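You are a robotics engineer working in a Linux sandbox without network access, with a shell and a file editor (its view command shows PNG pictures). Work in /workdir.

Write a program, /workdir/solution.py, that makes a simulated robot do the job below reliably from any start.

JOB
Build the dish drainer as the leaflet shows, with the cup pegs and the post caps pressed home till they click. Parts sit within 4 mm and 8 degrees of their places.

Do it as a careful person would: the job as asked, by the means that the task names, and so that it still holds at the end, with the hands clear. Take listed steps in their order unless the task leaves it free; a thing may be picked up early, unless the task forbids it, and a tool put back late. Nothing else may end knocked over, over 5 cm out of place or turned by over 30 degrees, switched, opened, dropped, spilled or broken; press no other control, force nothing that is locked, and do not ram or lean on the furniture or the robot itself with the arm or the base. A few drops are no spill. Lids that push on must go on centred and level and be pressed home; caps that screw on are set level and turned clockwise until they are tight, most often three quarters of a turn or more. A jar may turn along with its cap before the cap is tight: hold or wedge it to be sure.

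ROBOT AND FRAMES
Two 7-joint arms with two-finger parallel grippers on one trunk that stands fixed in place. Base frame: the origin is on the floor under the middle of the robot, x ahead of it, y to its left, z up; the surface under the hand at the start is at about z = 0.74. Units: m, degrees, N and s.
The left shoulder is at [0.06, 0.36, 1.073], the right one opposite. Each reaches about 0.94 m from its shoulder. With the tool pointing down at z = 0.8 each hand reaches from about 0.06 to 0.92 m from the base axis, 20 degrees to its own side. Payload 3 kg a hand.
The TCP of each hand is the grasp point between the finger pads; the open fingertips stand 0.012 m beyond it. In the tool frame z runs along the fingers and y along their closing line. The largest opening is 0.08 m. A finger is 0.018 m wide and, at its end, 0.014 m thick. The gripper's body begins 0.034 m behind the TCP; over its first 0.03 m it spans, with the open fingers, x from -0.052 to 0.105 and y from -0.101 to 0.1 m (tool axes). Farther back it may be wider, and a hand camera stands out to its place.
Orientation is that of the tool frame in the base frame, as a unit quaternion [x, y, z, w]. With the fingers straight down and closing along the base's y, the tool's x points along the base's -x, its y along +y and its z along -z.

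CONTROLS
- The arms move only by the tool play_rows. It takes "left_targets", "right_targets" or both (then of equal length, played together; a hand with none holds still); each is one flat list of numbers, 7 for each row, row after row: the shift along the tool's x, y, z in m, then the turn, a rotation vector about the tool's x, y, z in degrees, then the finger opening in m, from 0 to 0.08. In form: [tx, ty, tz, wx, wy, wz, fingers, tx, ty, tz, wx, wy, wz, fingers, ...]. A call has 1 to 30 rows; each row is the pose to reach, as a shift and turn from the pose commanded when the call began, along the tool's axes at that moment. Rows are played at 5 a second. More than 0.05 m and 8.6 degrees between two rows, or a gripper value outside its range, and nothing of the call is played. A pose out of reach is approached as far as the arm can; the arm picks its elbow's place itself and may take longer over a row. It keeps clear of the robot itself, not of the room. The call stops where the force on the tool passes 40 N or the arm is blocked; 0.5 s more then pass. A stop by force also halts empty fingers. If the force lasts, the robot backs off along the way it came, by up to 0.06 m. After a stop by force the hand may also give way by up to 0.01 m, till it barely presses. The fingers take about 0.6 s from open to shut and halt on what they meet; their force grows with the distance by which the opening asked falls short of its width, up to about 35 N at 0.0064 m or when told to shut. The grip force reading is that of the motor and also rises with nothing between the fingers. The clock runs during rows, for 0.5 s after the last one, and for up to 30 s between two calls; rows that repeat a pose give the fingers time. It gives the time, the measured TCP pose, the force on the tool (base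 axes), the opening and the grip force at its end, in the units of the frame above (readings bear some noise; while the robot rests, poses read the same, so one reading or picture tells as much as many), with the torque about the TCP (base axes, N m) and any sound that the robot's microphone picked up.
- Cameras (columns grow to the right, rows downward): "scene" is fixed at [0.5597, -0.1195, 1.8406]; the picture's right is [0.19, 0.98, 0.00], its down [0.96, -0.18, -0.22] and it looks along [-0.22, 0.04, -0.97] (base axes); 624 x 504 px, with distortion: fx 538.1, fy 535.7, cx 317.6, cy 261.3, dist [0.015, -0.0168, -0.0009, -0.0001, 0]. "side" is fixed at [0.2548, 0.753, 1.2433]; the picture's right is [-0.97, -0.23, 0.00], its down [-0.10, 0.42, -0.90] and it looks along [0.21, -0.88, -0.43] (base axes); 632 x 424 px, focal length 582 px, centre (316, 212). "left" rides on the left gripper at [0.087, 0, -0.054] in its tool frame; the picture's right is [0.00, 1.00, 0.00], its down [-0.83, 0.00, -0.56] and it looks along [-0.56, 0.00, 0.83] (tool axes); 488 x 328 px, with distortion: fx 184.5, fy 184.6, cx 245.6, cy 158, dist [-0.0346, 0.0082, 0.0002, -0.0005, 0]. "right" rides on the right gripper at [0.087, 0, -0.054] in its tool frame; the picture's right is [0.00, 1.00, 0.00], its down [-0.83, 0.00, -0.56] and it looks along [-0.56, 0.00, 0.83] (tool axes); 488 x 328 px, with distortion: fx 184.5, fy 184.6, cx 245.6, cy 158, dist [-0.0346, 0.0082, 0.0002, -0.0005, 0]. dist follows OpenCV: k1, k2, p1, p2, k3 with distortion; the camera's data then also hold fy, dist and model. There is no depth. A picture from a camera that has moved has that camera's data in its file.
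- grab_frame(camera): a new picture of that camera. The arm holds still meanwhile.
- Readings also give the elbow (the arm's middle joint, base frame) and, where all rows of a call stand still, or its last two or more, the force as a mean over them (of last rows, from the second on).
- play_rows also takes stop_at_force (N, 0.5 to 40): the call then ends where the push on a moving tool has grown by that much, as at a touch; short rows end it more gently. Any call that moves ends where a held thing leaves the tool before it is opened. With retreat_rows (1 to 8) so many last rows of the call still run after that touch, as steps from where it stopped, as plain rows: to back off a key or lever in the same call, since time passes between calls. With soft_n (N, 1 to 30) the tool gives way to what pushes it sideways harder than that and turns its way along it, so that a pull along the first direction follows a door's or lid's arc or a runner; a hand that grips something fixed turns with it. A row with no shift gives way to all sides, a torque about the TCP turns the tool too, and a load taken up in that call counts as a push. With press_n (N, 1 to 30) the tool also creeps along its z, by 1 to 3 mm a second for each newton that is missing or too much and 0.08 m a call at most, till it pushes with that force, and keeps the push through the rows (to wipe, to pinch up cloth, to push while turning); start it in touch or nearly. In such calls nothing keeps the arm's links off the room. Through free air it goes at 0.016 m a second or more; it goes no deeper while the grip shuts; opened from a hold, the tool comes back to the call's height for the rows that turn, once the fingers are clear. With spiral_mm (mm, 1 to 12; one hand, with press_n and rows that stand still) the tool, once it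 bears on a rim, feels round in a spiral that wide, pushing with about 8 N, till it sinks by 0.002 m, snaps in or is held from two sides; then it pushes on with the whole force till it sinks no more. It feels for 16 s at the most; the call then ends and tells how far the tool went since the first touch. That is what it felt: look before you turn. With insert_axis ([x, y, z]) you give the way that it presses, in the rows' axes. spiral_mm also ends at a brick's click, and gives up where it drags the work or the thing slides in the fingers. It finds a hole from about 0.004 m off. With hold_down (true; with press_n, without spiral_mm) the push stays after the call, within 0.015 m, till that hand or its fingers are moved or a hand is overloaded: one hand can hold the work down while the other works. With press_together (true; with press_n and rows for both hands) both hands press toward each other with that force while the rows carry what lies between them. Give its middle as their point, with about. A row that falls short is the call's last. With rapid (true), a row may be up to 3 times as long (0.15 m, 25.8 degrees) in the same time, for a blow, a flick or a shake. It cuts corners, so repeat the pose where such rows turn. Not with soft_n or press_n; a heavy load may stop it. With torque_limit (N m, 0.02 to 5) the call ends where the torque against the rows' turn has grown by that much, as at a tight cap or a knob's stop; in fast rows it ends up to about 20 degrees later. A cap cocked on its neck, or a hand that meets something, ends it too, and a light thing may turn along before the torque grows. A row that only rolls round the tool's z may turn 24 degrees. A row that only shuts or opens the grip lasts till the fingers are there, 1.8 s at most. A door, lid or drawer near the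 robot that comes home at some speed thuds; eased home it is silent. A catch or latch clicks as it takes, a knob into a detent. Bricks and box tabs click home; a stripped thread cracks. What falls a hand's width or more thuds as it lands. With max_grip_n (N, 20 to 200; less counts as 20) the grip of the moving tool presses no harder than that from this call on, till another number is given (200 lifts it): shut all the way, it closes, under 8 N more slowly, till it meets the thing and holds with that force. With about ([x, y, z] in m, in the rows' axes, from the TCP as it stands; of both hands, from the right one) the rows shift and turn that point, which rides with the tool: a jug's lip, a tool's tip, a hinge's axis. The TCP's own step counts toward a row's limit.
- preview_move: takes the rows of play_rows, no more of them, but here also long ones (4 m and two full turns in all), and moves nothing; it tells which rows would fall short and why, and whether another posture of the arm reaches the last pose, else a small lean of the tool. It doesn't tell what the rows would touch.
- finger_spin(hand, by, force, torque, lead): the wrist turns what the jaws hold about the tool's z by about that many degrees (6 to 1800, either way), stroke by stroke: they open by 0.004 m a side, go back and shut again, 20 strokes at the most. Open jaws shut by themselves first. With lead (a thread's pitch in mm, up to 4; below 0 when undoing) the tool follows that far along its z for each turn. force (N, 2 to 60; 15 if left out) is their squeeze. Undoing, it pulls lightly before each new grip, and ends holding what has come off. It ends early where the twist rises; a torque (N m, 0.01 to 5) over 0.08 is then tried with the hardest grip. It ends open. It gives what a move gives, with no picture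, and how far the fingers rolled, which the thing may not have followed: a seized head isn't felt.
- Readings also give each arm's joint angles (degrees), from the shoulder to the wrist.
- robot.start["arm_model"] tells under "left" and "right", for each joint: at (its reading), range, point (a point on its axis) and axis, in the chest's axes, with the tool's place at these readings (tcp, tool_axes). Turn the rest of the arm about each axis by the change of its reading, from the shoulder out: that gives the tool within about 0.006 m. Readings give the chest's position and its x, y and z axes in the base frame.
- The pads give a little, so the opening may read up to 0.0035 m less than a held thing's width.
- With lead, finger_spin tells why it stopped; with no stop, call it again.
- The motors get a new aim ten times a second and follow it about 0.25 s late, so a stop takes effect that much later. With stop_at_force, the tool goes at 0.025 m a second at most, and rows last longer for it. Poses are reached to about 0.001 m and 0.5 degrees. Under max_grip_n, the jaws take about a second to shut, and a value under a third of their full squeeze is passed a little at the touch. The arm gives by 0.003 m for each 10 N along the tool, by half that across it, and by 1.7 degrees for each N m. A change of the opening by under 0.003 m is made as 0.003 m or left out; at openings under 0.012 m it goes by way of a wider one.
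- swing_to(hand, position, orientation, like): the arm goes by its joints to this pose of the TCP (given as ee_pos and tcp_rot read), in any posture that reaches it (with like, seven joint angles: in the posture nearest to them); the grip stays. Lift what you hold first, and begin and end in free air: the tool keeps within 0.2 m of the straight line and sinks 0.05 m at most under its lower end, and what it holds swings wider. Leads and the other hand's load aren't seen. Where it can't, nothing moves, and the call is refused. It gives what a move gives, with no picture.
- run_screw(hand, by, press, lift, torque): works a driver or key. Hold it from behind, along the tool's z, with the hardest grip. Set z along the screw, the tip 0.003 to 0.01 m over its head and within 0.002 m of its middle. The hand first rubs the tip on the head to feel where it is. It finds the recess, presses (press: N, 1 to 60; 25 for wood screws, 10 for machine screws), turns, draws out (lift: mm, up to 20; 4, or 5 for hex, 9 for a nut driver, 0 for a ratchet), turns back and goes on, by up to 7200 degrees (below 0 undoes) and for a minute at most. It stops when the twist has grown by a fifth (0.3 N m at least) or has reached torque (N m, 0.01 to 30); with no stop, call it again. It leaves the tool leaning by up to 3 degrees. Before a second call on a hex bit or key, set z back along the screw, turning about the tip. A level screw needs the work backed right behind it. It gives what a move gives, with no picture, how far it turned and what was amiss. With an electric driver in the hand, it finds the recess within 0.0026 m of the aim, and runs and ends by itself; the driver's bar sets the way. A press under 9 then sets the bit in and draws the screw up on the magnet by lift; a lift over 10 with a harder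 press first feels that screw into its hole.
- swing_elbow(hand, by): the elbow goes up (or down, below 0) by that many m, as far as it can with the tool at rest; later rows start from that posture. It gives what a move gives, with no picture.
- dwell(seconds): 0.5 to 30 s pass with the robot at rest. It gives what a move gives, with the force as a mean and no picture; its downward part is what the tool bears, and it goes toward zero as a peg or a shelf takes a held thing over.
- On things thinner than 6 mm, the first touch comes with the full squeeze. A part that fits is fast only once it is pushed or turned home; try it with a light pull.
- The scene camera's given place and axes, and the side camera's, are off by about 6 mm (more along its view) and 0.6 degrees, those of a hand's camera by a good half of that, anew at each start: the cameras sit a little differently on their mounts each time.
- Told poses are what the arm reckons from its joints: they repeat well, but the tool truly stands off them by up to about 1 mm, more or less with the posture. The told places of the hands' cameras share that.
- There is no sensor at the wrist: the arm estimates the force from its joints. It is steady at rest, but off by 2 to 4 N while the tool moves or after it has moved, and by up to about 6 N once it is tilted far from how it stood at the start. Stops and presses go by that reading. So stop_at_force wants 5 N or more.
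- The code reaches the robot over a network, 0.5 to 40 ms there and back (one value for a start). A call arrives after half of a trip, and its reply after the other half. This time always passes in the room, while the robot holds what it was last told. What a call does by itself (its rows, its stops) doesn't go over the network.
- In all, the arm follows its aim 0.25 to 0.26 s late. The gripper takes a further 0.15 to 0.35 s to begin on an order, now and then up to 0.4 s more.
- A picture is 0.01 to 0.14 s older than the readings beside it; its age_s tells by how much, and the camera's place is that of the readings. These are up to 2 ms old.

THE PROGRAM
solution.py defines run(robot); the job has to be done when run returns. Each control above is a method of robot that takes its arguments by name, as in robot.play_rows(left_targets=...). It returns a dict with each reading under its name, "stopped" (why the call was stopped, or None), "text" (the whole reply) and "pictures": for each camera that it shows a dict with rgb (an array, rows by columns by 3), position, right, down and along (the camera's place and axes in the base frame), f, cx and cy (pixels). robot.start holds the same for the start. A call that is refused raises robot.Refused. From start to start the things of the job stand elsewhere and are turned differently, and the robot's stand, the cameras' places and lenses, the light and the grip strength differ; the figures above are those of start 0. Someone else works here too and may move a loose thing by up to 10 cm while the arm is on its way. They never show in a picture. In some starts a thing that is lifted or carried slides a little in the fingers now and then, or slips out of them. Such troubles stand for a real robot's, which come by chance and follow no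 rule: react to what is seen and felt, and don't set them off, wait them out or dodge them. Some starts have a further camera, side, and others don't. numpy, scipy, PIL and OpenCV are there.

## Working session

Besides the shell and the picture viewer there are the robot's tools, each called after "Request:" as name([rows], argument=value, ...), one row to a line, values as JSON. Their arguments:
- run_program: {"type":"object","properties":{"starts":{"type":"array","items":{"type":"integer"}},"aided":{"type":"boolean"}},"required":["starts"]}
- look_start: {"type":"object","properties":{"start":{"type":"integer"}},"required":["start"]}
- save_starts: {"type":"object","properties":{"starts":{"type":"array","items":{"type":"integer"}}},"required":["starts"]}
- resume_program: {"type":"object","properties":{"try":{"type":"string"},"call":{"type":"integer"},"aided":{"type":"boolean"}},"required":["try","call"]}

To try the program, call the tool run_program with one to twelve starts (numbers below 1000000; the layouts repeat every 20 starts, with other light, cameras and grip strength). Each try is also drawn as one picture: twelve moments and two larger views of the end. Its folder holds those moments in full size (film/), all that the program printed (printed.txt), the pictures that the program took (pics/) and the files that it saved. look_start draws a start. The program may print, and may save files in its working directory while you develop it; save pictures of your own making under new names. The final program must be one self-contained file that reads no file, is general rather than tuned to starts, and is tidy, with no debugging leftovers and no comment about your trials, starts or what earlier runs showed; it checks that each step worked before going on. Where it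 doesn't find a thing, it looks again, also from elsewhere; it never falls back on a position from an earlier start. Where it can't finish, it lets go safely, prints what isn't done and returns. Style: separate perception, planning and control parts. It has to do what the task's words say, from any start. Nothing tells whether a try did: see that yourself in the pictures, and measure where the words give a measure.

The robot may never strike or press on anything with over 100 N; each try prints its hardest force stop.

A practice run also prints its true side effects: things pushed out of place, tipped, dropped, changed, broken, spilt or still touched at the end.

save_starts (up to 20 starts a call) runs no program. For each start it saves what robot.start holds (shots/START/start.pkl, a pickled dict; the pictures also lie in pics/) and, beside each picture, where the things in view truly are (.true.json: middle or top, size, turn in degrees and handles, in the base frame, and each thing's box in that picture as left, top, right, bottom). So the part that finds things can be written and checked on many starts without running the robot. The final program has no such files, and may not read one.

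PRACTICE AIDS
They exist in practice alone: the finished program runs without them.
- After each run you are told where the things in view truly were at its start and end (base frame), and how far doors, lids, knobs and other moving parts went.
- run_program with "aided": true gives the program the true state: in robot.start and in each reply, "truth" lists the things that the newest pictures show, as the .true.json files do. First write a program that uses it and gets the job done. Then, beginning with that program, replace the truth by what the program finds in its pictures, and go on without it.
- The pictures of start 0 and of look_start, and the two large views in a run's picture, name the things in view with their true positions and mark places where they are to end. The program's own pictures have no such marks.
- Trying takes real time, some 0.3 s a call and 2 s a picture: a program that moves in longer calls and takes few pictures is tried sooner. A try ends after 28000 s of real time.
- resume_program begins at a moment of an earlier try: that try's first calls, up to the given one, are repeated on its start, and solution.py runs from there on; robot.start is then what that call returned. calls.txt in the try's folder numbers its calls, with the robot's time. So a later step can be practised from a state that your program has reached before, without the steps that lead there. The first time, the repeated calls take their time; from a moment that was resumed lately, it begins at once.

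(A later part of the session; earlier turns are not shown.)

```bash
cd /workdir/dev; cat p3_*.py
```

```text
def best_views(views, place, count=2):
    """The views that show a place most sharply."""
    point = place[None, :3, 3]
    views = [view for view in views if view.sees(point, view.cover(()))[0]]
    return sorted(views, key=lambda view: -view.merit(point[0]))[:count]


def sits_at(shape, place, slot):
    """Whether a part at this pose is down in its seat."""
    x, y, z = carry(inverse(slot) @ place, [0, 0, 0.01]) - (0, 0, 0.01)
    turn = wrap(heading(place) - heading(slot), 180) if shape.symmetry else 0
    level = shape is not RAIL or abs(place[2, 1]) * 0.165 < 0.004
    return np.hypot(x, y) < 0.004 and abs(z) < 0.004 and abs(turn) < 4 and tilt(place) < 9 and level


class Thing:
    """A shape at a pose; the model is the look by which it was found, the seat its place in the drainer."""

    def __init__(self, shape, place, model=None, seat=None):
        self.shape, self.pose, self.model, self.seat = shape, place, model or shape, seat
        self.trapped = self.hopeless = False

    @property
    def fallen(self):
        return tilt(self.pose) > 10

    @property
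    def middle(self):
        return carry(self.pose, [0, 0, self.shape.height / 2])

    @property
    def points(self):
        return carry(self.pose, self.shape.points)

    @property
    def solids(self):
        return [carry(self.pose, solid) for solid in self.shape.solids]

    @property
    def tops(self):
        return highest(self.points) if self.fallen else carry(self.pose, self.shape.tops)

    def rest_on_table(self):
        """Set it on the table's top, if it has been measured to stand about there or to lie below it."""
        if self.shape not in IN_RACK and not self.fallen and self.pose[2, 3] < TABLE + 0.006:
            self.pose = at_height(upright(self.pose), TABLE)
        self.pose = shifted(self.pose, z=max(TABLE - self.points[:, 2].min(), 0))

    def overlaps(self, others):
        """Whether it shares ground with any of the others."""
        if any(other.shape is self.shape and apart(self.pose, other.pose) < 0.02 for other in others):
            return True
        ground = cKDTree(np.concatenate([other.tops[:, :2] for other in others]))
        return (ground.query(self.tops[::3, :2])[0] < 0.005).mean() > 0.3


class World:
    """What is known of the table: the base, the racks, the leaflet, the loose parts, the built ones (with
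    their poses on the base), the highest that other things (the clutter) may stand, and the bench: the
    bare stretch of the table that belongs to this job."""

    def __init__(self, base):
        self.base, self.racks, self.loose, self.hands = base, [], [], []
        self.built, self.holes, self.first_views = {}, {}, []
        self.table = self.bench = np.ones(table_grid(CELL, 0).shape[:2], bool)
        self.clutter = self.leaflet = np.zeros((0, 3))

    def slot(self, shape, index):
        """Where a part is to go; rails and caps follow the pins of the posts as these were measured."""
        place = ON_BASE[shape][index]
        posts = {RAIL: (index, index + 2), CAP: (index,)}.get(shape, ())
        if posts and all((POST, post) in self.built for post in posts):
            pins = np.array([carry(self.built[POST, post], [0, 0, POST.height]) for post in posts])
            x, y, _ = pins[-1] - pins[0]
            place = pose(*pins.mean(0)[:2], place[2, 3], -np.degrees(np.arctan2(x, y)))
        return self.base @ place

    def open_slots(self, shape):
        return [index for index in range(len(ON_BASE[shape])) if (shape, index) not in self.built]

    def free_holes(self, shape):
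        return [hole for hole in self.holes.get(shape, ())
                if all(part.fallen or apart(hole, part.pose) > 0.01 for part in self.loose)]

    def fitted(self, shape, index, place):
        self.built[shape, index] = inverse(self.base) @ (place if shape is POST else self.slot(shape, index))

    def take_in(self, part):
        """Enter a part that was found: as built, if it sits in a place that needs no click."""
        for index in self.open_slots(part.shape) if HANDLING[part.shape].margin else ():
            if sits_at(part.shape, part.pose, self.slot(part.shape, index)):
                self.fitted(part.shape, index, part.pose)
                return
        self.loose.append(part)

    def parts(self, shape):
        return [part for part in self.loose if part.shape is shape and not part.hopeless]

    def strays(self, shape):
        """The parts to be retrieved before another one of this shape is fitted."""
        return [part for part in self.loose if not part.hopeless and (
            part.trapped or (part.fallen and (part.shape is shape or self.on_base(pose(*part.middle)))))]

    def movable(self, part):
        """The other loose parts that can be taken out of this part's way."""
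        return [other for other in self.loose if other is not part and not (other.fallen or other.hopeless)]

    def things(self, *left_out):
        fitted = [Thing(shape, self.base @ place) for (shape, _), place in self.built.items()]
        loose = [thing for thing in self.hands + self.loose if thing not in left_out]
        return [Thing(BASE, self.base)] + self.racks + fitted + loose

    def solids(self, *left_out):
        return [solid for thing in self.things(*left_out) for solid in thing.solids]

    def tops(self, *left_out):
        return np.concatenate([self.leaflet] + [thing.tops for thing in self.things(*left_out)])

    def changed(self, gone=(), come=()):
        """The world as it would be with some loose parts gone and others come."""
        scene = copy.copy(self)
        scene.loose = [part for part in self.loose if part not in gone] + list(come)
        return scene

    def loosened(self):
        """The world with those built parts counted as loose that can simply be lifted out again."""
        held = {(RAIL, index % 2) for shape, index in self.built if shape is CAP}
        held |= {(POST, index + end) for shape, index in self.built if shape is RAIL for end in (0, 2)}
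        free = [(shape, index) for shape, index in self.built if HANDLING[shape].margin and (shape, index) not in held]
        scene = self.changed(come=[Thing(seat[0], self.base @ self.built[seat], seat=seat) for seat in free])
        scene.built = {seat: place for seat, place in self.built.items() if seat not in free}
        return scene

    def at_step(self, shape):
        """The world as it will be when the parts of this shape are due."""
        done = ORDER[:ORDER.index(shape)]
        later = self.changed([part for part in self.loose if part.shape in done])
        later.built = {(kind, index): place for kind in done for index, place in enumerate(ON_BASE[kind])}
        later.built.update(self.built)
        return later

    def on_table(self, points):
        return self.table[cells(points)]

    def on_base(self, place, margin=0.0):
        return (np.abs(difference(self.base, place)[:2]) < BASE.box[0, 1, :2] + margin).all()

    def candidates(self, views, shape):
        """Fits for a thing that stands on the table, the best first."""
        known, solids, fits = self.things(), self.solids(), []
        variants = nudges((-1.5, 0, 1.5)) if shape.symmetry else nudges()
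        for guess in spot_standing(views, shape, 20 if shape.symmetry else 60):
            near = best_views(views, shifted(guess, z=shape.height))
            if near and not Thing(shape, guess).overlaps(known):
                fits.append(fit(near, shape, guess, None, solids, 0.006, variants))
        return sorted((found for found in fits if found.count > 30), key=lambda found: -found.support)

    def find_racks(self, views, support):
        """Find each rack together with the parts that stand in it."""
        plates = [found.pose @ pose(yaw=turn) for found in self.candidates(views, RACK)[:6] for turn in (0, 180)]
        for kinds in ((HOOP,), (PEG, POST)):
            rack = stocked_rack(*kinds)
            fits = [fit(best_views(views, plate, 3), rack, plate, radius=0.005) for plate in plates]
            best = max(fits, key=lambda found: found.support, default=None)
            note('rack', best, [round(float(f.support), 2) for f in fits])  # DEBUG
            if best and best.support > support and not self.parts(kinds[0]):
                self.racks.append(Thing(RACK, best.pose))
                parts = [Thing(kind, best.pose @ place) for kind in kinds for place in IN_RACK[kind]]
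                self.holes.update({kind: [part.pose for part in parts] for kind in kinds})
                self.loose += parts

    def find_leaflet(self, views):
        """Find the leaflet; if it does not show clearly, it counts as clutter."""
        guesses = [guess for guess in spot_standing(views, LEAFLET, 30)
                   if difference(self.base, guess)[0] > 0.1 and self.on_table(carry(guess, [(0.1, 0, 0)]))[0]]
        fits = [fit(best_views(views, guess, 5), LEAFLET, guess, radius=0.02) for guess in guesses[:3]]
        best = max(fits, key=lambda found: found.support, default=None)
        note('leaflet', best, [round(float(f.support), 2) for f in fits])  # DEBUG
        if best and best.support > 0.4:
            self.leaflet = Thing(LEAFLET, best.pose).tops

    def find_parts(self, views, shape, support):
        """Find the parts of this shape that are still missed."""
        for found in self.candidates(views, shape):
            part = Thing(shape, found.pose)
            if len(self.parts(shape)) < len(self.open_slots(shape)) and found.support > support:
                if not part.overlaps(self.things()) and self.on_table(part.pose[None, :3, 3])[0]:
                    note(shape.name, found)  # DEBUG
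                    self.loose.append(part)

    def screens(self, *left_out):
        """The solids of the parts, which may hide a fallen one."""
        return [solid for thing in self.things(*left_out) if thing.shape not in (BASE, RACK) for solid in thing.solids]

    def refresh(self, views, centre):
        """Follow the parts on the table near a place, which a falling part may have shifted."""
        for part in self.loose:
            if part.shape.mark and not part.fallen and np.linalg.norm((part.middle - centre)[:2]) < 0.25:
                variants = nudges((-4, -2, 0, 2, 4)) if part.shape is RAIL else nudges()
                near = best_views(views, part.pose, 3)
                found = fit(near, part.shape, part.pose, None, self.solids(part), 0.015, variants)
                if found.support > 0.65 and found.count > 40:
                    part.pose = found.pose

    def fits_in_holes(self, views, shape):
        """Fits for a part that has dropped into a rack's holes or into a place on the base."""
        holes = self.free_holes(shape) + [self.slot(shape, index) for index in self.open_slots(shape)]
        model = shape.sunk(0.019) if shape in IN_RACK else shape
        for hole in holes:
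            near = best_views(views, shifted(hole, z=shape.height), 4)
            if len(near) > 1:
                found = fit(near, model, hole, SEATED * (1, 1, 6, 1, 1, 1), self.solids(), 0.002, leanings(shape))
                if found.support > 0.72 or not self.on_base(hole) or self.is_new(model, found):
                    yield found, model

    def fits_by_signs(self, views, shape, centre, radius):
        """Fits for a part that lies anyhow within the radius of the centre."""
        others = np.r_[self.clutter, self.leaflet]
        clutter, masks = cKDTree(others[others[:, 2] > TABLE + 0.035, :2]), self.screens()
        screens = self.screens(*self.parts(RAIL)) if shape is not RAIL else masks
        for sign, (heights, most) in itertools.product(SIGNS[shape], ((LYING_HEIGHTS, 9), (PERCHED_HEIGHTS, 6))):
            reach = radius + sign.mark.points.max() + 0.01
            area = np.repeat(centre[:2], 2) + np.array([-1, 1, -1, 1]) * reach
            marks = [mark for mark in spot(views, sign.mark, heights, 80, area, masks)
                     if self.on_table(mark[None, :3, 3])[0] and clutter.query(mark[:2, 3])[0] > CELL]
            for mark in marks[:most]:
                near = best_views(views, mark, 4)
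                if len(near) > 1:
                    found = follow_sign(near, sign, mark, screens)
                    sure = found.support > 0.75 and not self.on_base(mark)
                    if found.count > 130 and (sure or (found.support > 0.5 and self.is_new(sign.model, found))):
                        yield found, sign.model

    def is_new(self, model, found):
        """Whether the edges of a fit were not there when the table was first surveyed."""
        before = fit(best_views(self.first_views, found.pose, 4), model, found.pose, SEATED)
        return before.support < 0.5 * found.support

    def bears(self, part, doubt):
        """Whether the table, or else one of the job's things, is under the part to bear it."""
        foot = part.points[:, 2].min()
        under = cKDTree(self.tops()[:, :2]).query(part.tops[:, :2])[0].min() < 0.01
        return foot > TABLE - doubt and (foot < TABLE + doubt + 0.006 or under)

    def find_stray(self, views, shape, centre, radius, doubt):
        """Parts of this shape that may be near a place, in whatever pose, the likeliest first.

        The doubt is the error in height that these views may leave.
        """
        taken, strays = [thing.middle for thing in self.things() if thing.shape is shape], []
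        fits = [*self.fits_in_holes(views, shape), *self.fits_by_signs(views, shape, centre, radius)]
        for found, model in sorted(fits, key=lambda entry: -entry[0].support * min(entry[0].count, 100)):
            part = Thing(shape, found.pose, model)
            anew = all(np.linalg.norm(part.middle - other) > 0.015 for other in taken)
            sound = found.support > 0.55 and found.count > 40 and self.bears(part, doubt)
            if found.support > 0.5: note('   stray', shape.name, part.middle, round(tilt(part.pose)), round(found.support, 2), found.count, anew, sound)  # DEBUG
            if anew and sound and np.linalg.norm((part.middle - centre)[:2]) < 1.5 * radius:
                part.rest_on_table()
                strays.append(part)
                taken.append(part.middle)
        return strays

    def missing(self):
        return [shape for shape in ORDER if len(self.parts(shape)) < len(self.open_slots(shape))]

    def survey(self, views, support=0.66):
        """Map the table, and find what is still missed, if its fit has this support."""
        self.first_views = views
        self.table, heights = map_table(views, self.base)
        self.find_leaflet(views)
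        if len(self.racks) < 2:
            self.find_racks(views, support)
        for shape in self.missing():
            if shape.mark:
                self.find_parts(views, shape, support)
        grid = table_grid(CELL, TABLE + heights)
        tops = self.tops()[:, :2]
        known = cKDTree(self.tops(*self.parts(CAP))[:, :2]).query(grid[..., :2])[0] < 0.03
        self.clutter = grid[~known & (heights > 0.035)]
        bare = (heights == 0) | (cKDTree(tops).query(grid[..., :2])[0] < 0.03)
        self.bench = self.table & bare & (grid[..., 1] < tops[:, 1].max() + 0.05)
```

```bash
cd /workdir/dev; sed -n 1,330p p4_*.py
```

```text
# ---------------------------------------------------------------------------
# Planning
# ---------------------------------------------------------------------------

SIDES = {"left": 1, "right": -1}
OTHER = {"left": "right", "right": "left"}
LEANS = (0, 10, -10, 20, -20, 30, -30)
SKEWS = (0, 15, -15, 30, -30, 45, -45)
SHORTS = (0, 0.003, 0.006, 0.008, 0.0095)
EASY, HARD = 3.0, 5.0
PARKED_JOINTS = [-45, 0, 0, 135, 0, 45, -45]
LANE = ((0, 0.24), (-0.15, 0.22), (-0.15, 0.1), (-0.15, -0.03), (-0.15, -0.22), (0, -0.25))

# A way for the hand to stand on a part: its turn about the part's axis, and the fingers' opening.
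Stand = namedtuple("Stand", "cost turn opening")
Plan = namedtuple("Plan", "cost side part grip take put")
Grasp = namedtuple("Grasp", "cost side part grip skew width handed opening blockers", defaults=(0, ()))
Stroke = namedtuple("Stroke", "cost side start shift on_top")
NO_STAND = Stand(np.inf, 0, 0)


def shoulder(side):
    return np.array([0.06, 0.36 * SIDES[side], 1.073])


def bearing(side, tool):
    x, y, _ = tool[:3, 3] - shoulder(side)
    return np.degrees(np.arctan2(y, x))


def aimed(x, y, z, yaw=0.0, pitch=0.0, roll=0.0):
    """The tool's pose: pointing down with this yaw, and then leaning by the pitch and roll."""
    return pose(x, y, z, yaw) @ twist([0, 0, 0, roll, pitch, 0]) @ DOWN


def tool_angles(side, tool):
    """The tool's yaw, counted within the wrist's range, and its pitch and roll."""
    _, _, z, w = Rotation.from_matrix((tool @ DOWN)[:3, :3]).as_quat()
    yaw = 2 * np.degrees(np.arctan2(z, w))
    roll, pitch = difference(pose(yaw=yaw), tool @ DOWN)[3:5]
    middle = bearing(side, tool) - 45 * SIDES[side]
    return np.array([middle + wrap(yaw - middle), pitch, roll])


def wrist(side, tool):
    """The middle of the wrist, which lies behind the hand and toward the shoulder."""
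    behind = carry(tool, [0, 0, -0.21])
    toward = shoulder(side) - behind
    return behind + 0.088 * unit(toward - tool[:3, 2] * (toward @ tool[:3, 2]))


def stretch(side, tool):
    return np.linalg.norm(wrist(side, tool) - shoulder(side))


def strain(side, tool):
    """How awkward a pose is for the arm; infinite if it is out of reach."""
    yaw, towards = tool_angles(side, tool)[0], bearing(side, tool)
    near, far = sorted((stretch(side, tool), stretch(side, shifted(tool, z=0.12))))
    hand = carry(tool, [(0, 0, 0), (0, 0, -0.2)])[:, :2] - shoulder(OTHER[side])[:2]
    crosses = np.linalg.norm(hand, axis=1).min() < 0.3 or (hand[:, 1] * SIDES[side]).min() < -0.1
    if abs(yaw - towards + 45 * SIDES[side]) > 150 or near < 0.205 or far > 0.71 or crosses:
        return np.inf
    return abs(yaw - towards / 3) / 90 + max(0.24 - near, far - 0.66, 0) * 50


def within_reach(side, tool, reserve=0.03):
    """The pose, drawn toward the shoulder or away from it as far as the arm needs."""
    out = pose(yaw=bearing(side, tool))[:3, 0] * 0.01
    while stretch(side, tool) > 0.715 - reserve:
        tool = shifted(tool, *-out)
    while stretch(side, tool) < 0.205 + reserve:
        tool = shifted(tool, *out)
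    return tool


def parking(side):
    return aimed(0.38, 0.68 * SIDES[side], 1.08)


def viewpoint(side, x, y, height, yaw=0, pitch=0):
    """The tool's pose that puts its camera at this height over a place on the table."""
    tool = pose(x, y, TABLE + height, yaw, pitch) @ DOWN @ pose(*-CAMERA[:3, 3])
    return within_reach(side, tool)


def grip_on(shape, lean):
    """The tool's pose on a part; a leaning hand grips higher, to keep its fingertips off the ground."""
    handling = HANDLING[shape]
    height = handling.height + 0.009 * abs(np.sin(np.radians(lean)))
    return pose(z=height, yaw=handling.yaw, pitch=lean) @ DOWN


def gripping(place, grip):
    """The tool's pose for this grip on a part that may lean a little: the hand does not lean with it."""
    tool = upright(place) @ grip
    tool[:3, 3] = carry(place, grip[:3, 3])
    return tool


def settled(held, grip):
    """A part's pose in the tool frame once the pads have centred it and squared it up."""
    off = difference(np.eye(4), inverse(held @ grip))
    return inverse(grip @ pose(off[0], 0, off[2], pitch=off[4]))


def gap(boxes, tool, tops):
    """The least room between these boxes of the hand and the points, on its way straight down."""
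    down = -tool[2, :3]
    level = unit(np.cross(np.eye(3), down))
    normals = np.r_[level, -level, np.diag(np.sign(down))]
    normals = normals[np.linalg.norm(normals, axis=1) > 0.5].T
    ends = boxes.mean(1) @ normals + (boxes[:, 1] - boxes[:, 0]) / 2 @ np.abs(normals)
    return ((carry(inverse(tool), tops) @ normals)[:, None] - ends).max(-1).min(initial=1.0)


def underside(boxes, tool):
    """The height of the lowest corner of these boxes of the hand."""
    return (carry(tool, boxes.mean(1))[:, 2] - (boxes[:, 1] - boxes[:, 0]) / 2 @ np.abs(tool[2, :3])).min()


def hand_room(side, tool, tops):
    lowest = underside(HAND, tool)
    tops = tops[tops[:, 2] > lowest - 0.015]
    to_wrist = wrist(side, tool) - tops
    to_wrist[:, 2] = np.maximum(to_wrist[:, 2], 0)
    return min(lowest - TABLE, gap(HAND, tool, tops), np.linalg.norm(to_wrist, axis=1).min(initial=1.0) - 0.075)


def crowding(side, tool, width, tops, clutter):
    """The cost of coming straight down to a pose, and the best opening for it.

    The clutter's heights are only upper bounds, so the hand may cut into them, at a price.
    """
    room = hand_room(side, tool, tops)
    if room < 0.003:
        return np.inf, 0
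    room = min(room, hand_room(side, tool, clutter) - CELL / 2)
    if room < -0.02:
        return np.inf, 0
    tops = np.r_[tops, clutter]
    tops = tops[np.linalg.norm(tops[:, :2] - tool[:2, 3], axis=1) < width / 2 + 0.05]
    choices = []
    for slack, cost in ((0.007, 0), (0.005, 0.3), (0.0035, 0.7), (0.0025, 1.4)):
        free = gap(finger_boxes(width + 2 * slack), tool, tops)
        choices.append((cost + max(0.005 - free, 0) * 500 if free > 0.001 else np.inf, width + 2 * slack))
    cost, opening = min(choices)
    return cost + max(0.015 - room, 0) * 200, opening


def around(points, place):
    return points[np.linalg.norm(points[:, :2] - place[:2, 3], axis=1) < 0.26]


def between(one, other):
    """The level gap between two things."""
    return cKDTree(one.tops[:, :2]).query(other.tops[:, :2])[0].min()


def is_barred(side, tool, barred):
    return any(side == arm and (np.abs(tool - other) < (0.15, 0.15, 0.15, 0.01)).all() for arm, other in barred)


def best_stand(side, shape, place, grip, tops, clutter, barred=()):
    tops, clutter = around(tops, place), around(clutter, place)
    step = shape.symmetry or (5 if shape is CAP else 15)
    tools = {turn: place @ pose(yaw=turn) @ grip for turn in range(0, 360, step)}
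    best = NO_STAND
    for cost, turn in sorted((strain(side, tool), turn) for turn, tool in tools.items()):
        if cost >= best.cost:
            break
        if not is_barred(side, tools[turn], barred):
            more, opening = crowding(side, tools[turn], HANDLING[shape].width, tops, clutter)
            best = min(best, Stand(cost + more, turn, opening))
    return best


def plan_move(world, parts, target, barred=(), sides=tuple(SIDES)):
    """The best part, arm and grasp for bringing one of these parts to the target; None if none does."""
    shape, best = parts[0].shape, None
    beside = {part: world.tops(part) for part in parts}
    nearest = min(apart(part.pose, target) for part in parts)
    detours = {part: 5 * (apart(part.pose, target) - nearest) for part in parts}
    there = world.tops(*world.hands, *(parts if len(parts) == 1 else ()))
    clutter = world.clutter if target[2, 3] < TABLE + 0.005 else world.clutter[:0]
    for lean in LEANS:
        grip, cost = grip_on(shape, lean), abs(lean) / 10
        for side in sides:
            if best and best.cost <= cost:
                return best
            put = best_stand(side, shape, target, grip, there, clutter, barred)
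            for part in parts if put.cost < np.inf else ():
                take = best_stand(side, shape, upright(part.pose), grip, beside[part], world.clutter, barred)
                total = cost + put.cost + take.cost + detours[part]
                if total < (best.cost if best else np.inf):
                    best = Plan(total, side, part, grip, take, put)
    return best


def cost_to_take(world, part, place, leans=LEANS):
    """How hard it would be to pick the part up, if it stood at this place."""
    tops, best = world.tops(part), np.inf
    for lean in leans:
        for side in SIDES if best > abs(lean) / 10 else ():
            stand = best_stand(side, part.shape, place, grip_on(part.shape, lean), tops, world.clutter)
            best = min(best, stand.cost + abs(lean) / 10)
    return best


def free_places(world, part, starts, radius, margin):
    """Poses on the bare table where the part has room, shifted as little as may be from the starts."""
    edge = table_grid(CELL, 0)[~world.bench]
    ground = cKDTree(np.r_[world.tops(part), world.clutter, edge][:, :2])
    outline = part.shape.points[:: 1 + len(part.shape.points) // 80]
    steps = (0.005, 0.02) if part.shape is RAIL else (0.02, 0.02)
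    for x, y in sorted(lattice(*(spaced(-radius, radius, step) for step in steps)), key=np.linalg.norm):
        for start in starts:
            points = carry(start, outline) + (x, y, 0)
            if world.on_table(points).all() and ground.query(points[:, :2])[0].min() > margin:
                yield shifted(start, x, y)


def plan_setting_aside(world, part, suits, radius):
    """The nearest free place that suits, on the table or in the part's rack, and the move there."""
    here = at_height(upright(part.pose), TABLE)
    turns = (0, wrap(heading(world.base) - heading(here), 180)) if part.shape is RAIL else (0,)
    places = free_places(world, part, [here @ pose(yaw=turn) for turn in turns], radius, 0.012)
    if part.shape in IN_RACK:
        places = sorted(world.free_holes(part.shape), key=lambda hole: apart(hole, here))
    if not part.fallen and cost_to_take(world, part, upright(part.pose)) < np.inf:
        for place in itertools.islice(filter(suits, places), 30):
            plan = plan_move(world, [part], place)
            if plan:
                return plan, place
    return None


def plan_clearing(world):
    """The next move for a loose part that the growing drainer would put out of the hands' reach."""
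    for part in world.parts(RAIL) + world.parts(CAP):
        later = world.at_step(part.shape).changed(world.parts(RAIL))
        cost = cost_to_take(later, part, upright(part.pose))
        if cost > HARD and cost > cost_to_take(world, part, upright(part.pose)) + 1:
            move = plan_making_room(world, part)
            if move:
                return move
    return None


def plan_making_room(world, part):
    """Set the part aside, or else first a part that takes up the room for it."""
    def handy(scene, item, place):
        return cost_to_take(scene.at_step(item.shape), item, place, (0,)) < EASY

    def aside(scene, radius):
        return plan_setting_aside(scene, part, lambda place: handy(scene, part, place), radius)

    def out_of_the_way(other, wish):
        wished = Thing(part.shape, wish)

        def suits(place):
            moved = Thing(other.shape, place)
            return (apart(place, other.pose) > 0.004 and between(moved, wished) > 0.015
                    and handy(world.changed(come=[wished]), other, place)
                    and handy(world.changed([other], [moved]), part, wish))

        return plan_setting_aside(world, other, suits, 0.2)

    move = aside(world, 0.1)
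    for other in world.parts(RAIL) + world.parts(CAP):
        if move is None and other is not part and between(part, other) < 0.08:
            freed_move = aside(world.changed([other]), 0.1)
            move = freed_move and out_of_the_way(other, freed_move[1])
    return move or aside(world, 0.3)


def plan_relay(world, part, target):
    """A move to a place from which one arm can bring the part to the target."""
    def suits(place):
        moved = Thing(part.shape, place)
        scene = world.changed([part], [moved])
        return cost_to_take(scene, moved, place, (0,)) < EASY and plan_move(scene, [moved], target) is not None

    return plan_setting_aside(world, part, suits, 0.3)


def ways_to_grip(part):
    """The handles of a part that lies anyhow, each with a pose of the tool on it from above."""
    steps = range(0, 360, 15)
    turns = Rotation.from_euler("XY", lattice(steps, steps), degrees=True).as_matrix()
    for handle in HANDLES[part.shape]:
        frame = part.pose @ handle.frame
        if not handle.flat:
            frame = frame @ pose(roll=-np.degrees(np.arctan2(frame[2, 1], frame[2, 2])))
        axes = frame[:3, :3] @ (turns[np.abs(turns[:, 1, 1]) > 0.99] if handle.flat else turns)
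        for attitude in axes[(axes[:, 2, 2] < -0.65) & (np.abs(axes[:, 2, 1]) < 0.55)]:
            tool = frame.copy()
            tool[:3, :3] = attitude
            yield handle, tool


def offer(side, grip):
    """The giving hand's pose that shows a part upright, in mid air, to the other hand."""
    x, y, _ = grip[:3, 2]
    tool = pose(yaw=-80 * SIDES[side] - np.degrees(np.arctan2(y, x))) @ grip
    tool[:3, 3] = 0.36, -0.05 * SIDES[side], 0.95
    return tool


def leaves_room(shape, handle, grip):
    """Whether the other hand can take the part from above out of this grip."""
    camera_away = carry(inverse(grip), [0, 0, HANDLING[shape].height])[0] < 0
    return handle.spare and camera_away and abs(grip[2, 2]) < 0.3


def way_to_lay(shape, held):
    """The cost and the tool's pose for letting go of a part low over the table, upright if it can stand."""
    ways, fingers = [], finger_boxes(0.03)
    rolls = (45, -45) if shape is RAIL else ()
    for pitch, roll in [(pitch, 0) for pitch in range(-20, 61, 10)] + [(0, roll) for roll in rolls]:
        tool = aimed(0, 0, 0, 0, pitch, roll)
        part = Thing(shape, tool @ held)
        foot = part.points[:, 2].min()
        lowest = min(foot, underside(fingers, tool) - 0.001, underside(HAND, tool) - 0.006)
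        slant = abs(wrap(tilt(part.pose), 180 if shape is RAIL else 360))
        if shape in (CAP, RAIL) or (shape is POT and slant < 10):
            cost = max(slant - 25, slant / 10) / 10
        else:
```

```bash
cd /workdir/dev; sed -n 331,600p p4_*.py; cat p5_*.py
```

```text
            cost = (part.middle[2] - lowest) * 40
        ways.append((cost + (foot - lowest) * 40 + abs(pitch) / 100, at_height(tool, TABLE - lowest)))
    return min(ways, key=lambda way: way[0])


def plan_laying_down(world, side, load, width, barred):
    """The tool's pose from which to let go of a load, at a free place that both hands reach."""
    part = way_to_lay(load.shape, load.pose)[1] @ load.pose
    x, y, _ = part[:3, 1 if load.shape is RAIL else 2]
    facing = wrap(heading(world.base), 180) - np.degrees(np.arctan2(y, x))
    turns = (90, -90) if load.shape is RAIL else (0, 45, -45, 90, -90, 180)
    starts, tops = [pose(0.33, 0, 0, facing + turn) @ part for turn in turns], world.tops()
    lying = grasps(Thing(load.shape, part), SIDES) if tilt(part) > 60 else []
    retakes = [grasp for grasp in lying if grasp.handed and not grasp.skew][:6]

    def easy_to_retake(place):
        near, laid = around(tops, place), Thing(load.shape, shifted(place, z=0.002))
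        return any(strain(grasp.side, place @ grasp.grip) < EASY
                   and grasp_cost(grasp._replace(part=laid), near, world.clutter)[0] < EASY for grasp in retakes)

    for margin, choosy in ((0.05, retakes), (0.03, retakes), (0.03, False), (0.012, False)):
        for place in itertools.islice(free_places(world, load, starts, 0.28, margin), 300):
            tool = place @ inverse(load.pose)
            cost = strain(side, tool) + crowding(side, tool, width, around(tops, tool), world.clutter)[0]
            if cost < HARD and not is_barred(side, tool, barred) and (not choosy or easy_to_retake(place)):
                return tool
    return None


def skewing(tool, skew):
    """A turn about the plumb line through the TCP."""
    return pose(*tool[:3, 3], skew) @ pose(*-tool[:3, 3])


def grasp_cost(grasp, tops, clutter):
    """The cost of a grasp among these points, and the opening for it.

    Pads that stand askew to the part turn it as they close, and it needs room for that.
    """
    part, skew, slant = grasp.part, grasp.skew, np.radians(abs(grasp.skew))
    tool = part.pose @ grasp.grip
    cost, opening = crowding(grasp.side, tool, grasp.width / np.cos(slant) + 0.021 * np.tan(slant), tops, clutter)
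    fingers = finger_boxes(opening)
    if cost == np.inf or opening > 0.08 or underside(fingers, tool) < TABLE + 0.0008:
        return np.inf, 0
    ready, boxes = tool @ pose(z=-0.03), np.r_[HAND, fingers]
    rooms = [gap(boxes, ready, np.r_[tops, part.tops]), gap(boxes, DOWN, carry(DOWN @ inverse(tool), part.points))]
    for turn in (skew / 2, skew) if skew else ():
        rooms.append(gap(part.shape.box, shifted(skewing(tool, turn) @ part.pose, z=0.007), tops) + 0.003)
    return (cost, opening) if min(rooms) > 0.001 else (np.inf, 0)


def hindrance(grasp, tops):
    """What these points add to the cost of a grasp."""
    return grasp_cost(grasp, tops, tops[:0])[0] - grasp_cost(grasp, tops[:0], tops[:0])[0]


def grasps(part, takers):
    """All grasps on a part that lies anyhow, whatever lies round it, the easiest first."""
    shape, choices = part.shape, []
    for handle, square in ways_to_grip(part):
        grip = inverse(part.pose) @ square
        cost = tilt(square @ DOWN) / 30 + abs(square[2, 1]) * 4 + np.linalg.norm(square[:3, 3] - part.middle) * 10
        laying = 5 + way_to_lay(shape, inverse(grip))[0]
        for side in SIDES:
            handed = (OTHER[side] in takers and leaves_room(shape, handle, grip)
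                      and strain(side, offer(side, grip)) < np.inf)
            choices += [Grasp(cost + laying * (not handed) + abs(skew) / 5, side, part,
                              inverse(part.pose) @ skewing(square, skew) @ square, skew, handle.width, handed)
                        for skew in SKEWS]
    return sorted(choices, key=lambda choice: choice.cost)


def takers_for(world, part, target, barred):
    """The arms that could bring a part down on the target."""
    tops = world.tops(part)
    return [side for side in SIDES if target is not None and any(
        best_stand(side, part.shape, target, grip_on(part.shape, lean), tops, tops[:0], barred).cost < np.inf
        for lean in LEANS)]


def plan_rescue(world, part, target, barred, movable):
    """The best grasp on a part that lies anyhow: to hand it over for the target, or else to lay it down.

    The grasp names those of the movable things that have to be taken out of its way first.
    """
    tops, clutter = around(world.tops(part, *movable), part.pose), around(world.clutter, part.pose)
    others = {other: near for other in movable if len(near := around(other.tops, part.pose))}
    best, least = None, np.inf
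    for full in grasps(part, takers_for(world, part, target, barred)):
        if full.cost >= least:
            break
        if hand_room(full.side, part.pose @ full.grip @ pose(z=-SHORTS[-1]), tops) < 0.003:
            continue
        for short in SHORTS:
            grasp = full._replace(grip=full.grip @ pose(z=-short))
            cost = full.cost + short * 150 + strain(grasp.side, part.pose @ grasp.grip)
            if cost >= least or is_barred(grasp.side, part.pose @ grasp.grip, barred):
                break
            if cost + grasp_cost(grasp, tops, clutter)[0] < least:
                blockers = [other for other, near in others.items() if hindrance(grasp, near) > HARD]
                staying = np.concatenate([tops] + [near for other, near in others.items() if other not in blockers])
                more, opening = grasp_cost(grasp, staying, clutter)
                cost += more + 10 * len(blockers)
                if cost < least:
                    best, least = grasp._replace(cost=cost, opening=opening, blockers=blockers), cost
    return best


def plan_stowing(world, blocker, grasp):
    """A move that takes a blocker out of a grasp's way, to where it can be picked up again."""
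    def suits(place):
        tops = Thing(blocker.shape, place).tops
        return (hindrance(grasp, tops) < EASY
                and cost_to_take(world.changed([grasp.part]), blocker, place) < HARD)

    return plan_setting_aside(world, blocker, suits, 0.3)


def plan_unblocking(world, part, target, barred):
    """The grasp on a stray part and, if something stands in its way, the move that has to come first."""
    movable = world.movable(part)
    while (grasp := plan_rescue(world, part, target, barred, movable)) and grasp.blockers:
        for blocker in sorted(grasp.blockers, key=lambda other: -other.middle[2]):
            if move := plan_stowing(world, blocker, grasp):
                return grasp, move
        movable = [other for other in movable if other not in grasp.blockers]
    return grasp, None


def ways_to_stroke(part, shift):
    """Strokes of the shut fingertips that shift a part: from behind it, or else bearing on its top."""
    sign, tops, way = SIGNS[part.shape][0], part.tops, unit(shift)
    hand, half = np.r_[HAND, finger_boxes(0)], sign.mark.points[:, 0].max() - 0.01
    spots = carry(part.pose @ sign.spine, lattice(spaced(-half, half, 0.03), [0], [0]))
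    for spot, turn, pitch in itertools.product(spots, range(0, 360, 45), (0, 20, -20, 40, -40)):
        spot[2] = tops[np.linalg.norm(tops[:, :2] - spot[:2], axis=1) < 0.015, 2].max()
        tool = aimed(0, 0, 0, np.degrees(np.arctan2(way[1], way[0])) + turn, pitch)
        on_top = shifted(tool, *spot - carry(tool, [-0.009 * np.sign(pitch), 0, 0.012]))
        behind = shifted(on_top, z=part.points[:, 2].min() + 0.004 - spot[2])
        while (room := gap(hand, behind, tops)) < 0.003:
            behind = shifted(behind, *(room - 0.005) * way)
        cost = abs(pitch) / 20 + turn % 90 / 45
        for side in SIDES:
            yield Stroke(cost + np.linalg.norm(spot - part.middle) * 10, side, behind,
                         shift + (apart(behind, on_top) < 0.03) * 0.004 * way, False)
            if tool[:3, 2] @ way > -0.05:
                yield Stroke(cost + 3 + (spot - part.middle) @ way * 10, side, on_top, shift, True)


def best_stroke(part, shift, tops, barred):
    def is_clear(stroke):
        tools = [shifted(stroke.start, *share * stroke.shift) for share in spaced(0, 1, 0.2)]
        return all(strain(stroke.side, tool) < EASY and hand_room(stroke.side, tool, around(tops, tool)) > 0.004
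                   and gap(finger_boxes(0), tool, around(tops, tool)) > 0.001 for tool in tools)

    strokes = sorted(ways_to_stroke(part, shift), key=lambda stroke: stroke.cost + strain(stroke.side, stroke.start))
    return next((each for each in strokes if not is_barred(each.side, each.start, barred) and is_clear(each)), None)


def plan_nudge(world, part, barred):
    """A stroke that brings a part, along a free way, to where it can be gripped."""
    def is_free(shift):
        place = shifted(part.pose, *shift)
        room = gap(part.shape.box, shifted(place, z=0.005), around(tops, place))
        return room > least and world.on_table(carry(place, part.shape.points) + 0.02 * unit(shift)).all()

    tops = np.r_[world.tops(part), world.clutter]
    least = min(gap(part.shape.box, shifted(part.pose, z=0.005), tops) - 0.002, 0)
    spine = heading(part.pose @ SIGNS[part.shape][0].spine)
    ways = [pose(yaw=spine + turn)[:3, 0] for turn in range(0, 360, 45)]
    for distance in np.arange(0.015, 0.22, 0.015):
        ways = [way for way in ways if is_free(distance * way) and is_free((distance + 0.008) * way)]
        for way in ways:
            moved = Thing(part.shape, shifted(part.pose, *distance * way))
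            scene = world.changed([part], [moved])
            if plan_rescue(scene, moved, None, (), scene.movable(moved)):
                if stroke := best_stroke(part, (distance + 0.008) * way, tops, barred):
                    return stroke
                ways = [other for other in ways if other is not way]
    return None


def track(corners):
    """Points 1 cm apart along a level way."""
    legs = zip(corners, corners[1:])
    return np.concatenate([a + np.outer(spaced(0, 1, CELL / (np.linalg.norm(b - a) + 1e-6)), b - a) for a, b in legs])


def path(side, corners, step=0.045, turn=8.0):
    """Poses on straight lines from corner to corner, turning the way that the wrist's range allows."""
    stations, tools = [np.r_[tool[:3, 3], tool_angles(side, tool)] for tool in corners], []
    for first, change in zip(stations, np.diff(stations, axis=0)):
        count = int(max(np.linalg.norm(change[:3]) / step, np.linalg.norm(change[3:]) / turn)) + 1
        tools += [aimed(*(first + change * k / count)) for k in range(1, count + 1)]
    return tools


def clear_heights(world, tools, load=None):
    """For each pose, the TCP's height at which the hand and its load clear what lies under and near them."""
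    tops, step = np.r_[world.tops(), world.clutter], 0.004
    ground = np.full(table_grid(step, 0).shape[:2], TABLE + 0.01, np.float32)
    np.maximum.at(ground, cells(tops, step), tops[:, 2])
    ground = cv2.dilate(ground, cv2.getStructuringElement(cv2.MORPH_ELLIPSE, (11, 11)))
    carried = np.r_[HAND_POINTS, load.points] if load else HAND_POINTS
    hanging = [carry(at_height(tool, 0), carried) for tool in tools]
    return np.array([(ground[cells(points, step)] - points[:, 2]).max() for points in hanging]) + 0.035


def over_all(world, tool, load=None):
    """The pose, raised if need be to clear what lies under it."""
    return at_height(tool, max(tool[2, 3], clear_heights(world, [tool], load)[0])) if world else tool


def plan_views(world, side, point, height, spread):
    """Poses that show a point from several sides; the hand keeps back from what would force it up."""
    tools = []
    for x, y in point[:2] + spread * np.array([(-0.3, 0), (-1.2, 0.8), (0.1, 1), (0.1, -1), (-1.2, -0.8)]):
        choices = {back: over_all(world, viewpoint(side, x - back, y, height, 0, 15 - 200 * back))
                   for back in (0, 0.05, 0.1)}
        tools.append(choices[min(choices, key=lambda back: (choices[back] @ CAMERA)[2, 3] + 0.7 * back)])
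    return tools


def plan_route(world, side, start, end):
    """The corners of a way for a load: round tall things, among which a fallen part is out of reach."""
    tops = np.r_[world.tops(), world.clutter]
    tall = cKDTree(tops[tops[:, 2] > TABLE + 0.06, :2])
    facing = pose(*world.base[:2, 3], 1.0, wrap(heading(world.base), 180))
    lane = [facing @ pose(x, y) @ DOWN for x, y in LANE]
    lane = [tool[:2, 3] for tool in lane if 0.22 < stretch(side, tool) < 0.66]
    detours = [lane[first:last][::way] for first in range(len(lane)) for last in range(first, len(lane) + 1)
               for way in (1, -1)]

    def cost(corners):
        points = track(corners)
        return (1 + 5 * np.clip(2 - tall.query(points)[0] / 0.04, 0, 1)).sum()

    return min(([start[:2, 3], *detour, end[:2, 3]] for detour in detours), key=cost)


def plan_way(world, side, start, end, load, direct):
    """Poses that lead up, across and down to the end; a load is carried as low as the things on its way allow."""
    corners = [start[:2, 3], end[:2, 3]]
    if load and load.shape not in (HOOP, RAIL) and not direct:
        corners = plan_route(world, side, start, end)
    angles = np.linspace(tool_angles(side, start), tool_angles(side, end), len(corners))
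    height = max(start[2, 3], end[2, 3])
    way = [aimed(*corner, height, *angle) for corner, angle in zip(corners, angles)]
    tools = [within_reach(side, tool, 0.012) for tool in way[:1] + path(side, way, 0.025)]
    heights = clear_heights(world, tools, load) if world else np.zeros(len(tools))
    if not load:
        return [within_reach(side, at_height(tool, max(height, *heights)), 0.012) for tool in way] + [end]
    heights[[0, -1]] = np.maximum(heights[[0, -1]], (start[2, 3], end[2, 3]))
    ramps = 0.025 * np.abs(np.arange(len(tools)) - np.arange(len(tools))[:, None])
    note('  route', np.array(corners).ravel(), np.round((heights - ramps).max(1)[::2], 2))  # DEBUG
    return [at_height(tool, z) for tool, z in zip(tools, (heights - ramps).max(1))] + [end]


# ---------------------------------------------------------------------------
# Control
# ---------------------------------------------------------------------------

class Trouble(Exception):
    """A step did not work."""


class Stuck(Exception):
    """The job cannot be finished."""


class Missed(Trouble):
    """A part has left the fingers, or is not where it was thought to be."""

    def __init__(self, shape, point):
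        super().__init__(f"a {shape.name} has gone astray")
        self.shape, self.point = shape, point


class Arm:
    """One arm. Its poses are those that its camera's data give, which are the most exact."""

    def __init__(self, robot, side):
        self.robot, self.side = robot, side
        self.mount, self.bias, self.clicks = np.eye(4), np.zeros(3), 0
        self.load = self.origin = None
        self.read(robot.start)
        self.aim, self.opening = self.tool, min(self.width, 0.08)

    def read(self, reply):
        self.tool = np.eye(4)
        self.tool[:3, :3] = Rotation.from_quat(reply[f"{self.side}_tcp_rot"]).as_matrix()
        self.tool[:3, 3] = reply[f"{self.side}_ee_pos"] + self.bias
        self.width = reply[f"{self.side}_gripper_width"]
        self.elbow = np.array(reply[f"{self.side}_elbow"])
        self.twisted = abs(reply[f"{self.side}_joint angles"][2]) > 70
        self.joints, self.text = reply[f"{self.side}_joint angles"], reply.get("text", "")  # DEBUG
        self.force = np.array(reply[f"{self.side}_contact_force"])  # DEBUG
        self.stopped = reply.get("stopped")
        _LAST.update(time=reply.get("time"))  # DEBUG
        heard = [line for line in reply.get("text", "").splitlines() if line.startswith("heard")]
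        self.clicks += any("snap" in line or "click" in line for line in heard)
        if heard or self.stopped: note('   !', self.side, heard, (self.stopped or '').split(';')[0].replace('the force on the tool changed by as much as was asked', 'F'), self.tool, self.force)  # DEBUG

    def check_load(self):
        if self.load and (self.width < 0.003 or "left the tool" in (self.stopped or "")):
            shape, self.load, self.origin = self.load.shape, None, None
            note('SLIP', shape.name, self.tool)  # DEBUG
            raise Missed(shape, self.tool[:3, 3])

    def links(self):
        """Solids that enclose the arm as it stands."""
        joints = [shoulder(self.side), self.elbow, wrist(self.side, self.tool), self.tool[:3, 3]]
        cube = lattice(*[(-0.07, 0.07)] * 3)
        return [np.r_[start + cube, end + cube] for start, end in zip(joints, joints[1:])]

    def look(self):
        reply = self.robot.grab_frame(camera=self.side)
        view = View(reply["pictures"][self.side], self.mount, self.width)
        self.bias = self.bias + view.tool[:3, 3] - self.tool[:3, 3]
        self.aim = self.tool = view.tool
        keep(reply, self.side, self)  # DEBUG
        return view

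    def rows(self, poses):
        rows = [np.r_[difference(self.aim, goal), self.opening] for goal in poses]
        return {f"{self.side}_targets": np.concatenate(rows).tolist()}

    def order(self, control, goal, **arguments):
        """Call one of the robot's controls, which is to end at the goal; False if the call was stopped."""
        try:
            self.read(control(**arguments))
        except self.robot.Refused as refusal:
            raise Trouble(f"a move was refused: {refusal}") from refusal
        self.aim = self.tool if self.stopped else goal
        self.check_load()
        return not self.stopped

    def play(self, poses, **options):
        debug_drop(self, poses, options)  # DEBUG
        return self.order(self.robot.play_rows, poses[-1], **self.rows(poses), **options)

    def swing_to_parking(self):
        goal = parking(self.side)
        note('SWING', self.side, self.tool, np.round(self.joints))  # DEBUG
        self.order(self.robot.swing_to, goal, hand=self.side, position=goal[:3, 3].tolist(),
                   orientation=Rotation.from_matrix(goal[:3, :3]).as_quat().tolist(), like=PARKED_JOINTS)

    def raise_elbow(self):
        """Bring the elbow back up, if it has drifted round to one side."""
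        reach = unit((wrist(self.side, self.tool) - shoulder(self.side)) * (1, 1, 0))
        note('   elbow', self.side, round(np.cross(reach, self.elbow - shoulder(self.side))[2], 3), np.round(self.joints))  # DEBUG
        if abs(np.cross(reach, self.elbow - shoulder(self.side))[2]) > 0.1:
            self.order(self.robot.swing_elbow, self.aim, hand=self.side, by=0.2)
            note('   raised', self.side, round(np.cross(reach, self.elbow - shoulder(self.side))[2], 3), np.round(self.joints), difference(self.aim, self.tool) * 1e3)  # DEBUG

    def move(self, *goals, step=0.045, **options):
        """Go through the goals in free air; False if the arm was stopped or fell short."""
        poses = path(self.side, [self.aim, *goals], step) + [goals[-1]]
        for first in range(0, len(poses), 30):
            if not self.play(poses[first:first + 30], **options):
                return False
            error = difference(self.aim, self.tool)
            if np.linalg.norm(error[:3]) > 0.006 or np.linalg.norm(error[3:]) > 2:
                note('   short', self.side, self.aim, error * [1e3, 1e3, 1e3, 1, 1, 1], np.round(self.joints), [l[-90:] for l in self.text.splitlines() if 'row' in l and 'short' in l or 'would' in l or 'reach' in l][:1])  # DEBUG
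                self.aim = self.tool
                return False
        return True

    def creep(self, goal):
        """Go slowly to the goal, among things; False if the hand touched one."""
        return self.move(goal, step=0.008, stop_at_force=8)

    def close_in(self, goal, tolerance):
        """Bring the open fingers round a part; False, and back out, if they touch more than this short of it."""
        start = self.aim
        if self.move(goal, step=0.0045, stop_at_force=7):
            return True
        note(' touch', (self.tool - goal)[:3, 3] * 1e3)  # DEBUG
        there = np.linalg.norm((self.tool - goal)[:3, 3]) < tolerance
        self.move(shifted(self.tool, *0.0007 * unit((start - goal)[:3, 3])) if there else start, step=0.005)
        return there

    def lift(self, height, step=0.045):
        self.move(shifted(self.aim, z=height), step=step)

    def push(self, z, force):
        """Go slowly down to this height, or until the tool bears with this force."""
        poses = path(self.side, [self.aim, at_height(self.aim, z)], 0.0025)
        for first in range(0, len(poses), 25):
            if not self.play(poses[first:first + 25], stop_at_force=force):
                break
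        note('   push', round(z, 4), self.tool, self.force)  # DEBUG
        if not self.stopped:
            self.play([at_height(self.aim, self.tool[2, 3])] * 2)

    def bear_down(self, poses, force, **options):
        """Go through the poses while pressing straight down with this force."""
        self.play(poses, press_n=force, insert_axis=(-self.aim[2, :3]).tolist(), **options)
        self.aim = self.tool

    def feel_round(self):
        """Search in a spiral for the hole that the held part has missed."""
        self.bear_down([self.aim] * 10, 10, spiral_mm=4)

    def grip(self, width):
        """Shut the fingers; False, with the fingers open again, if what they meet is not this wide."""
        opening, self.opening = self.opening, 0.0
        self.play([self.aim] * 3)
        note(' grip', self.width, self.force)  # DEBUG
        holds = abs(self.width + 0.001 - width) < 0.003
        if not holds:
            self.release(opening)
        return holds

    def release(self, opening):
        self.opening, self.load, self.origin = min(opening, 0.08), None, None
        self.play([self.aim] * 3)
```

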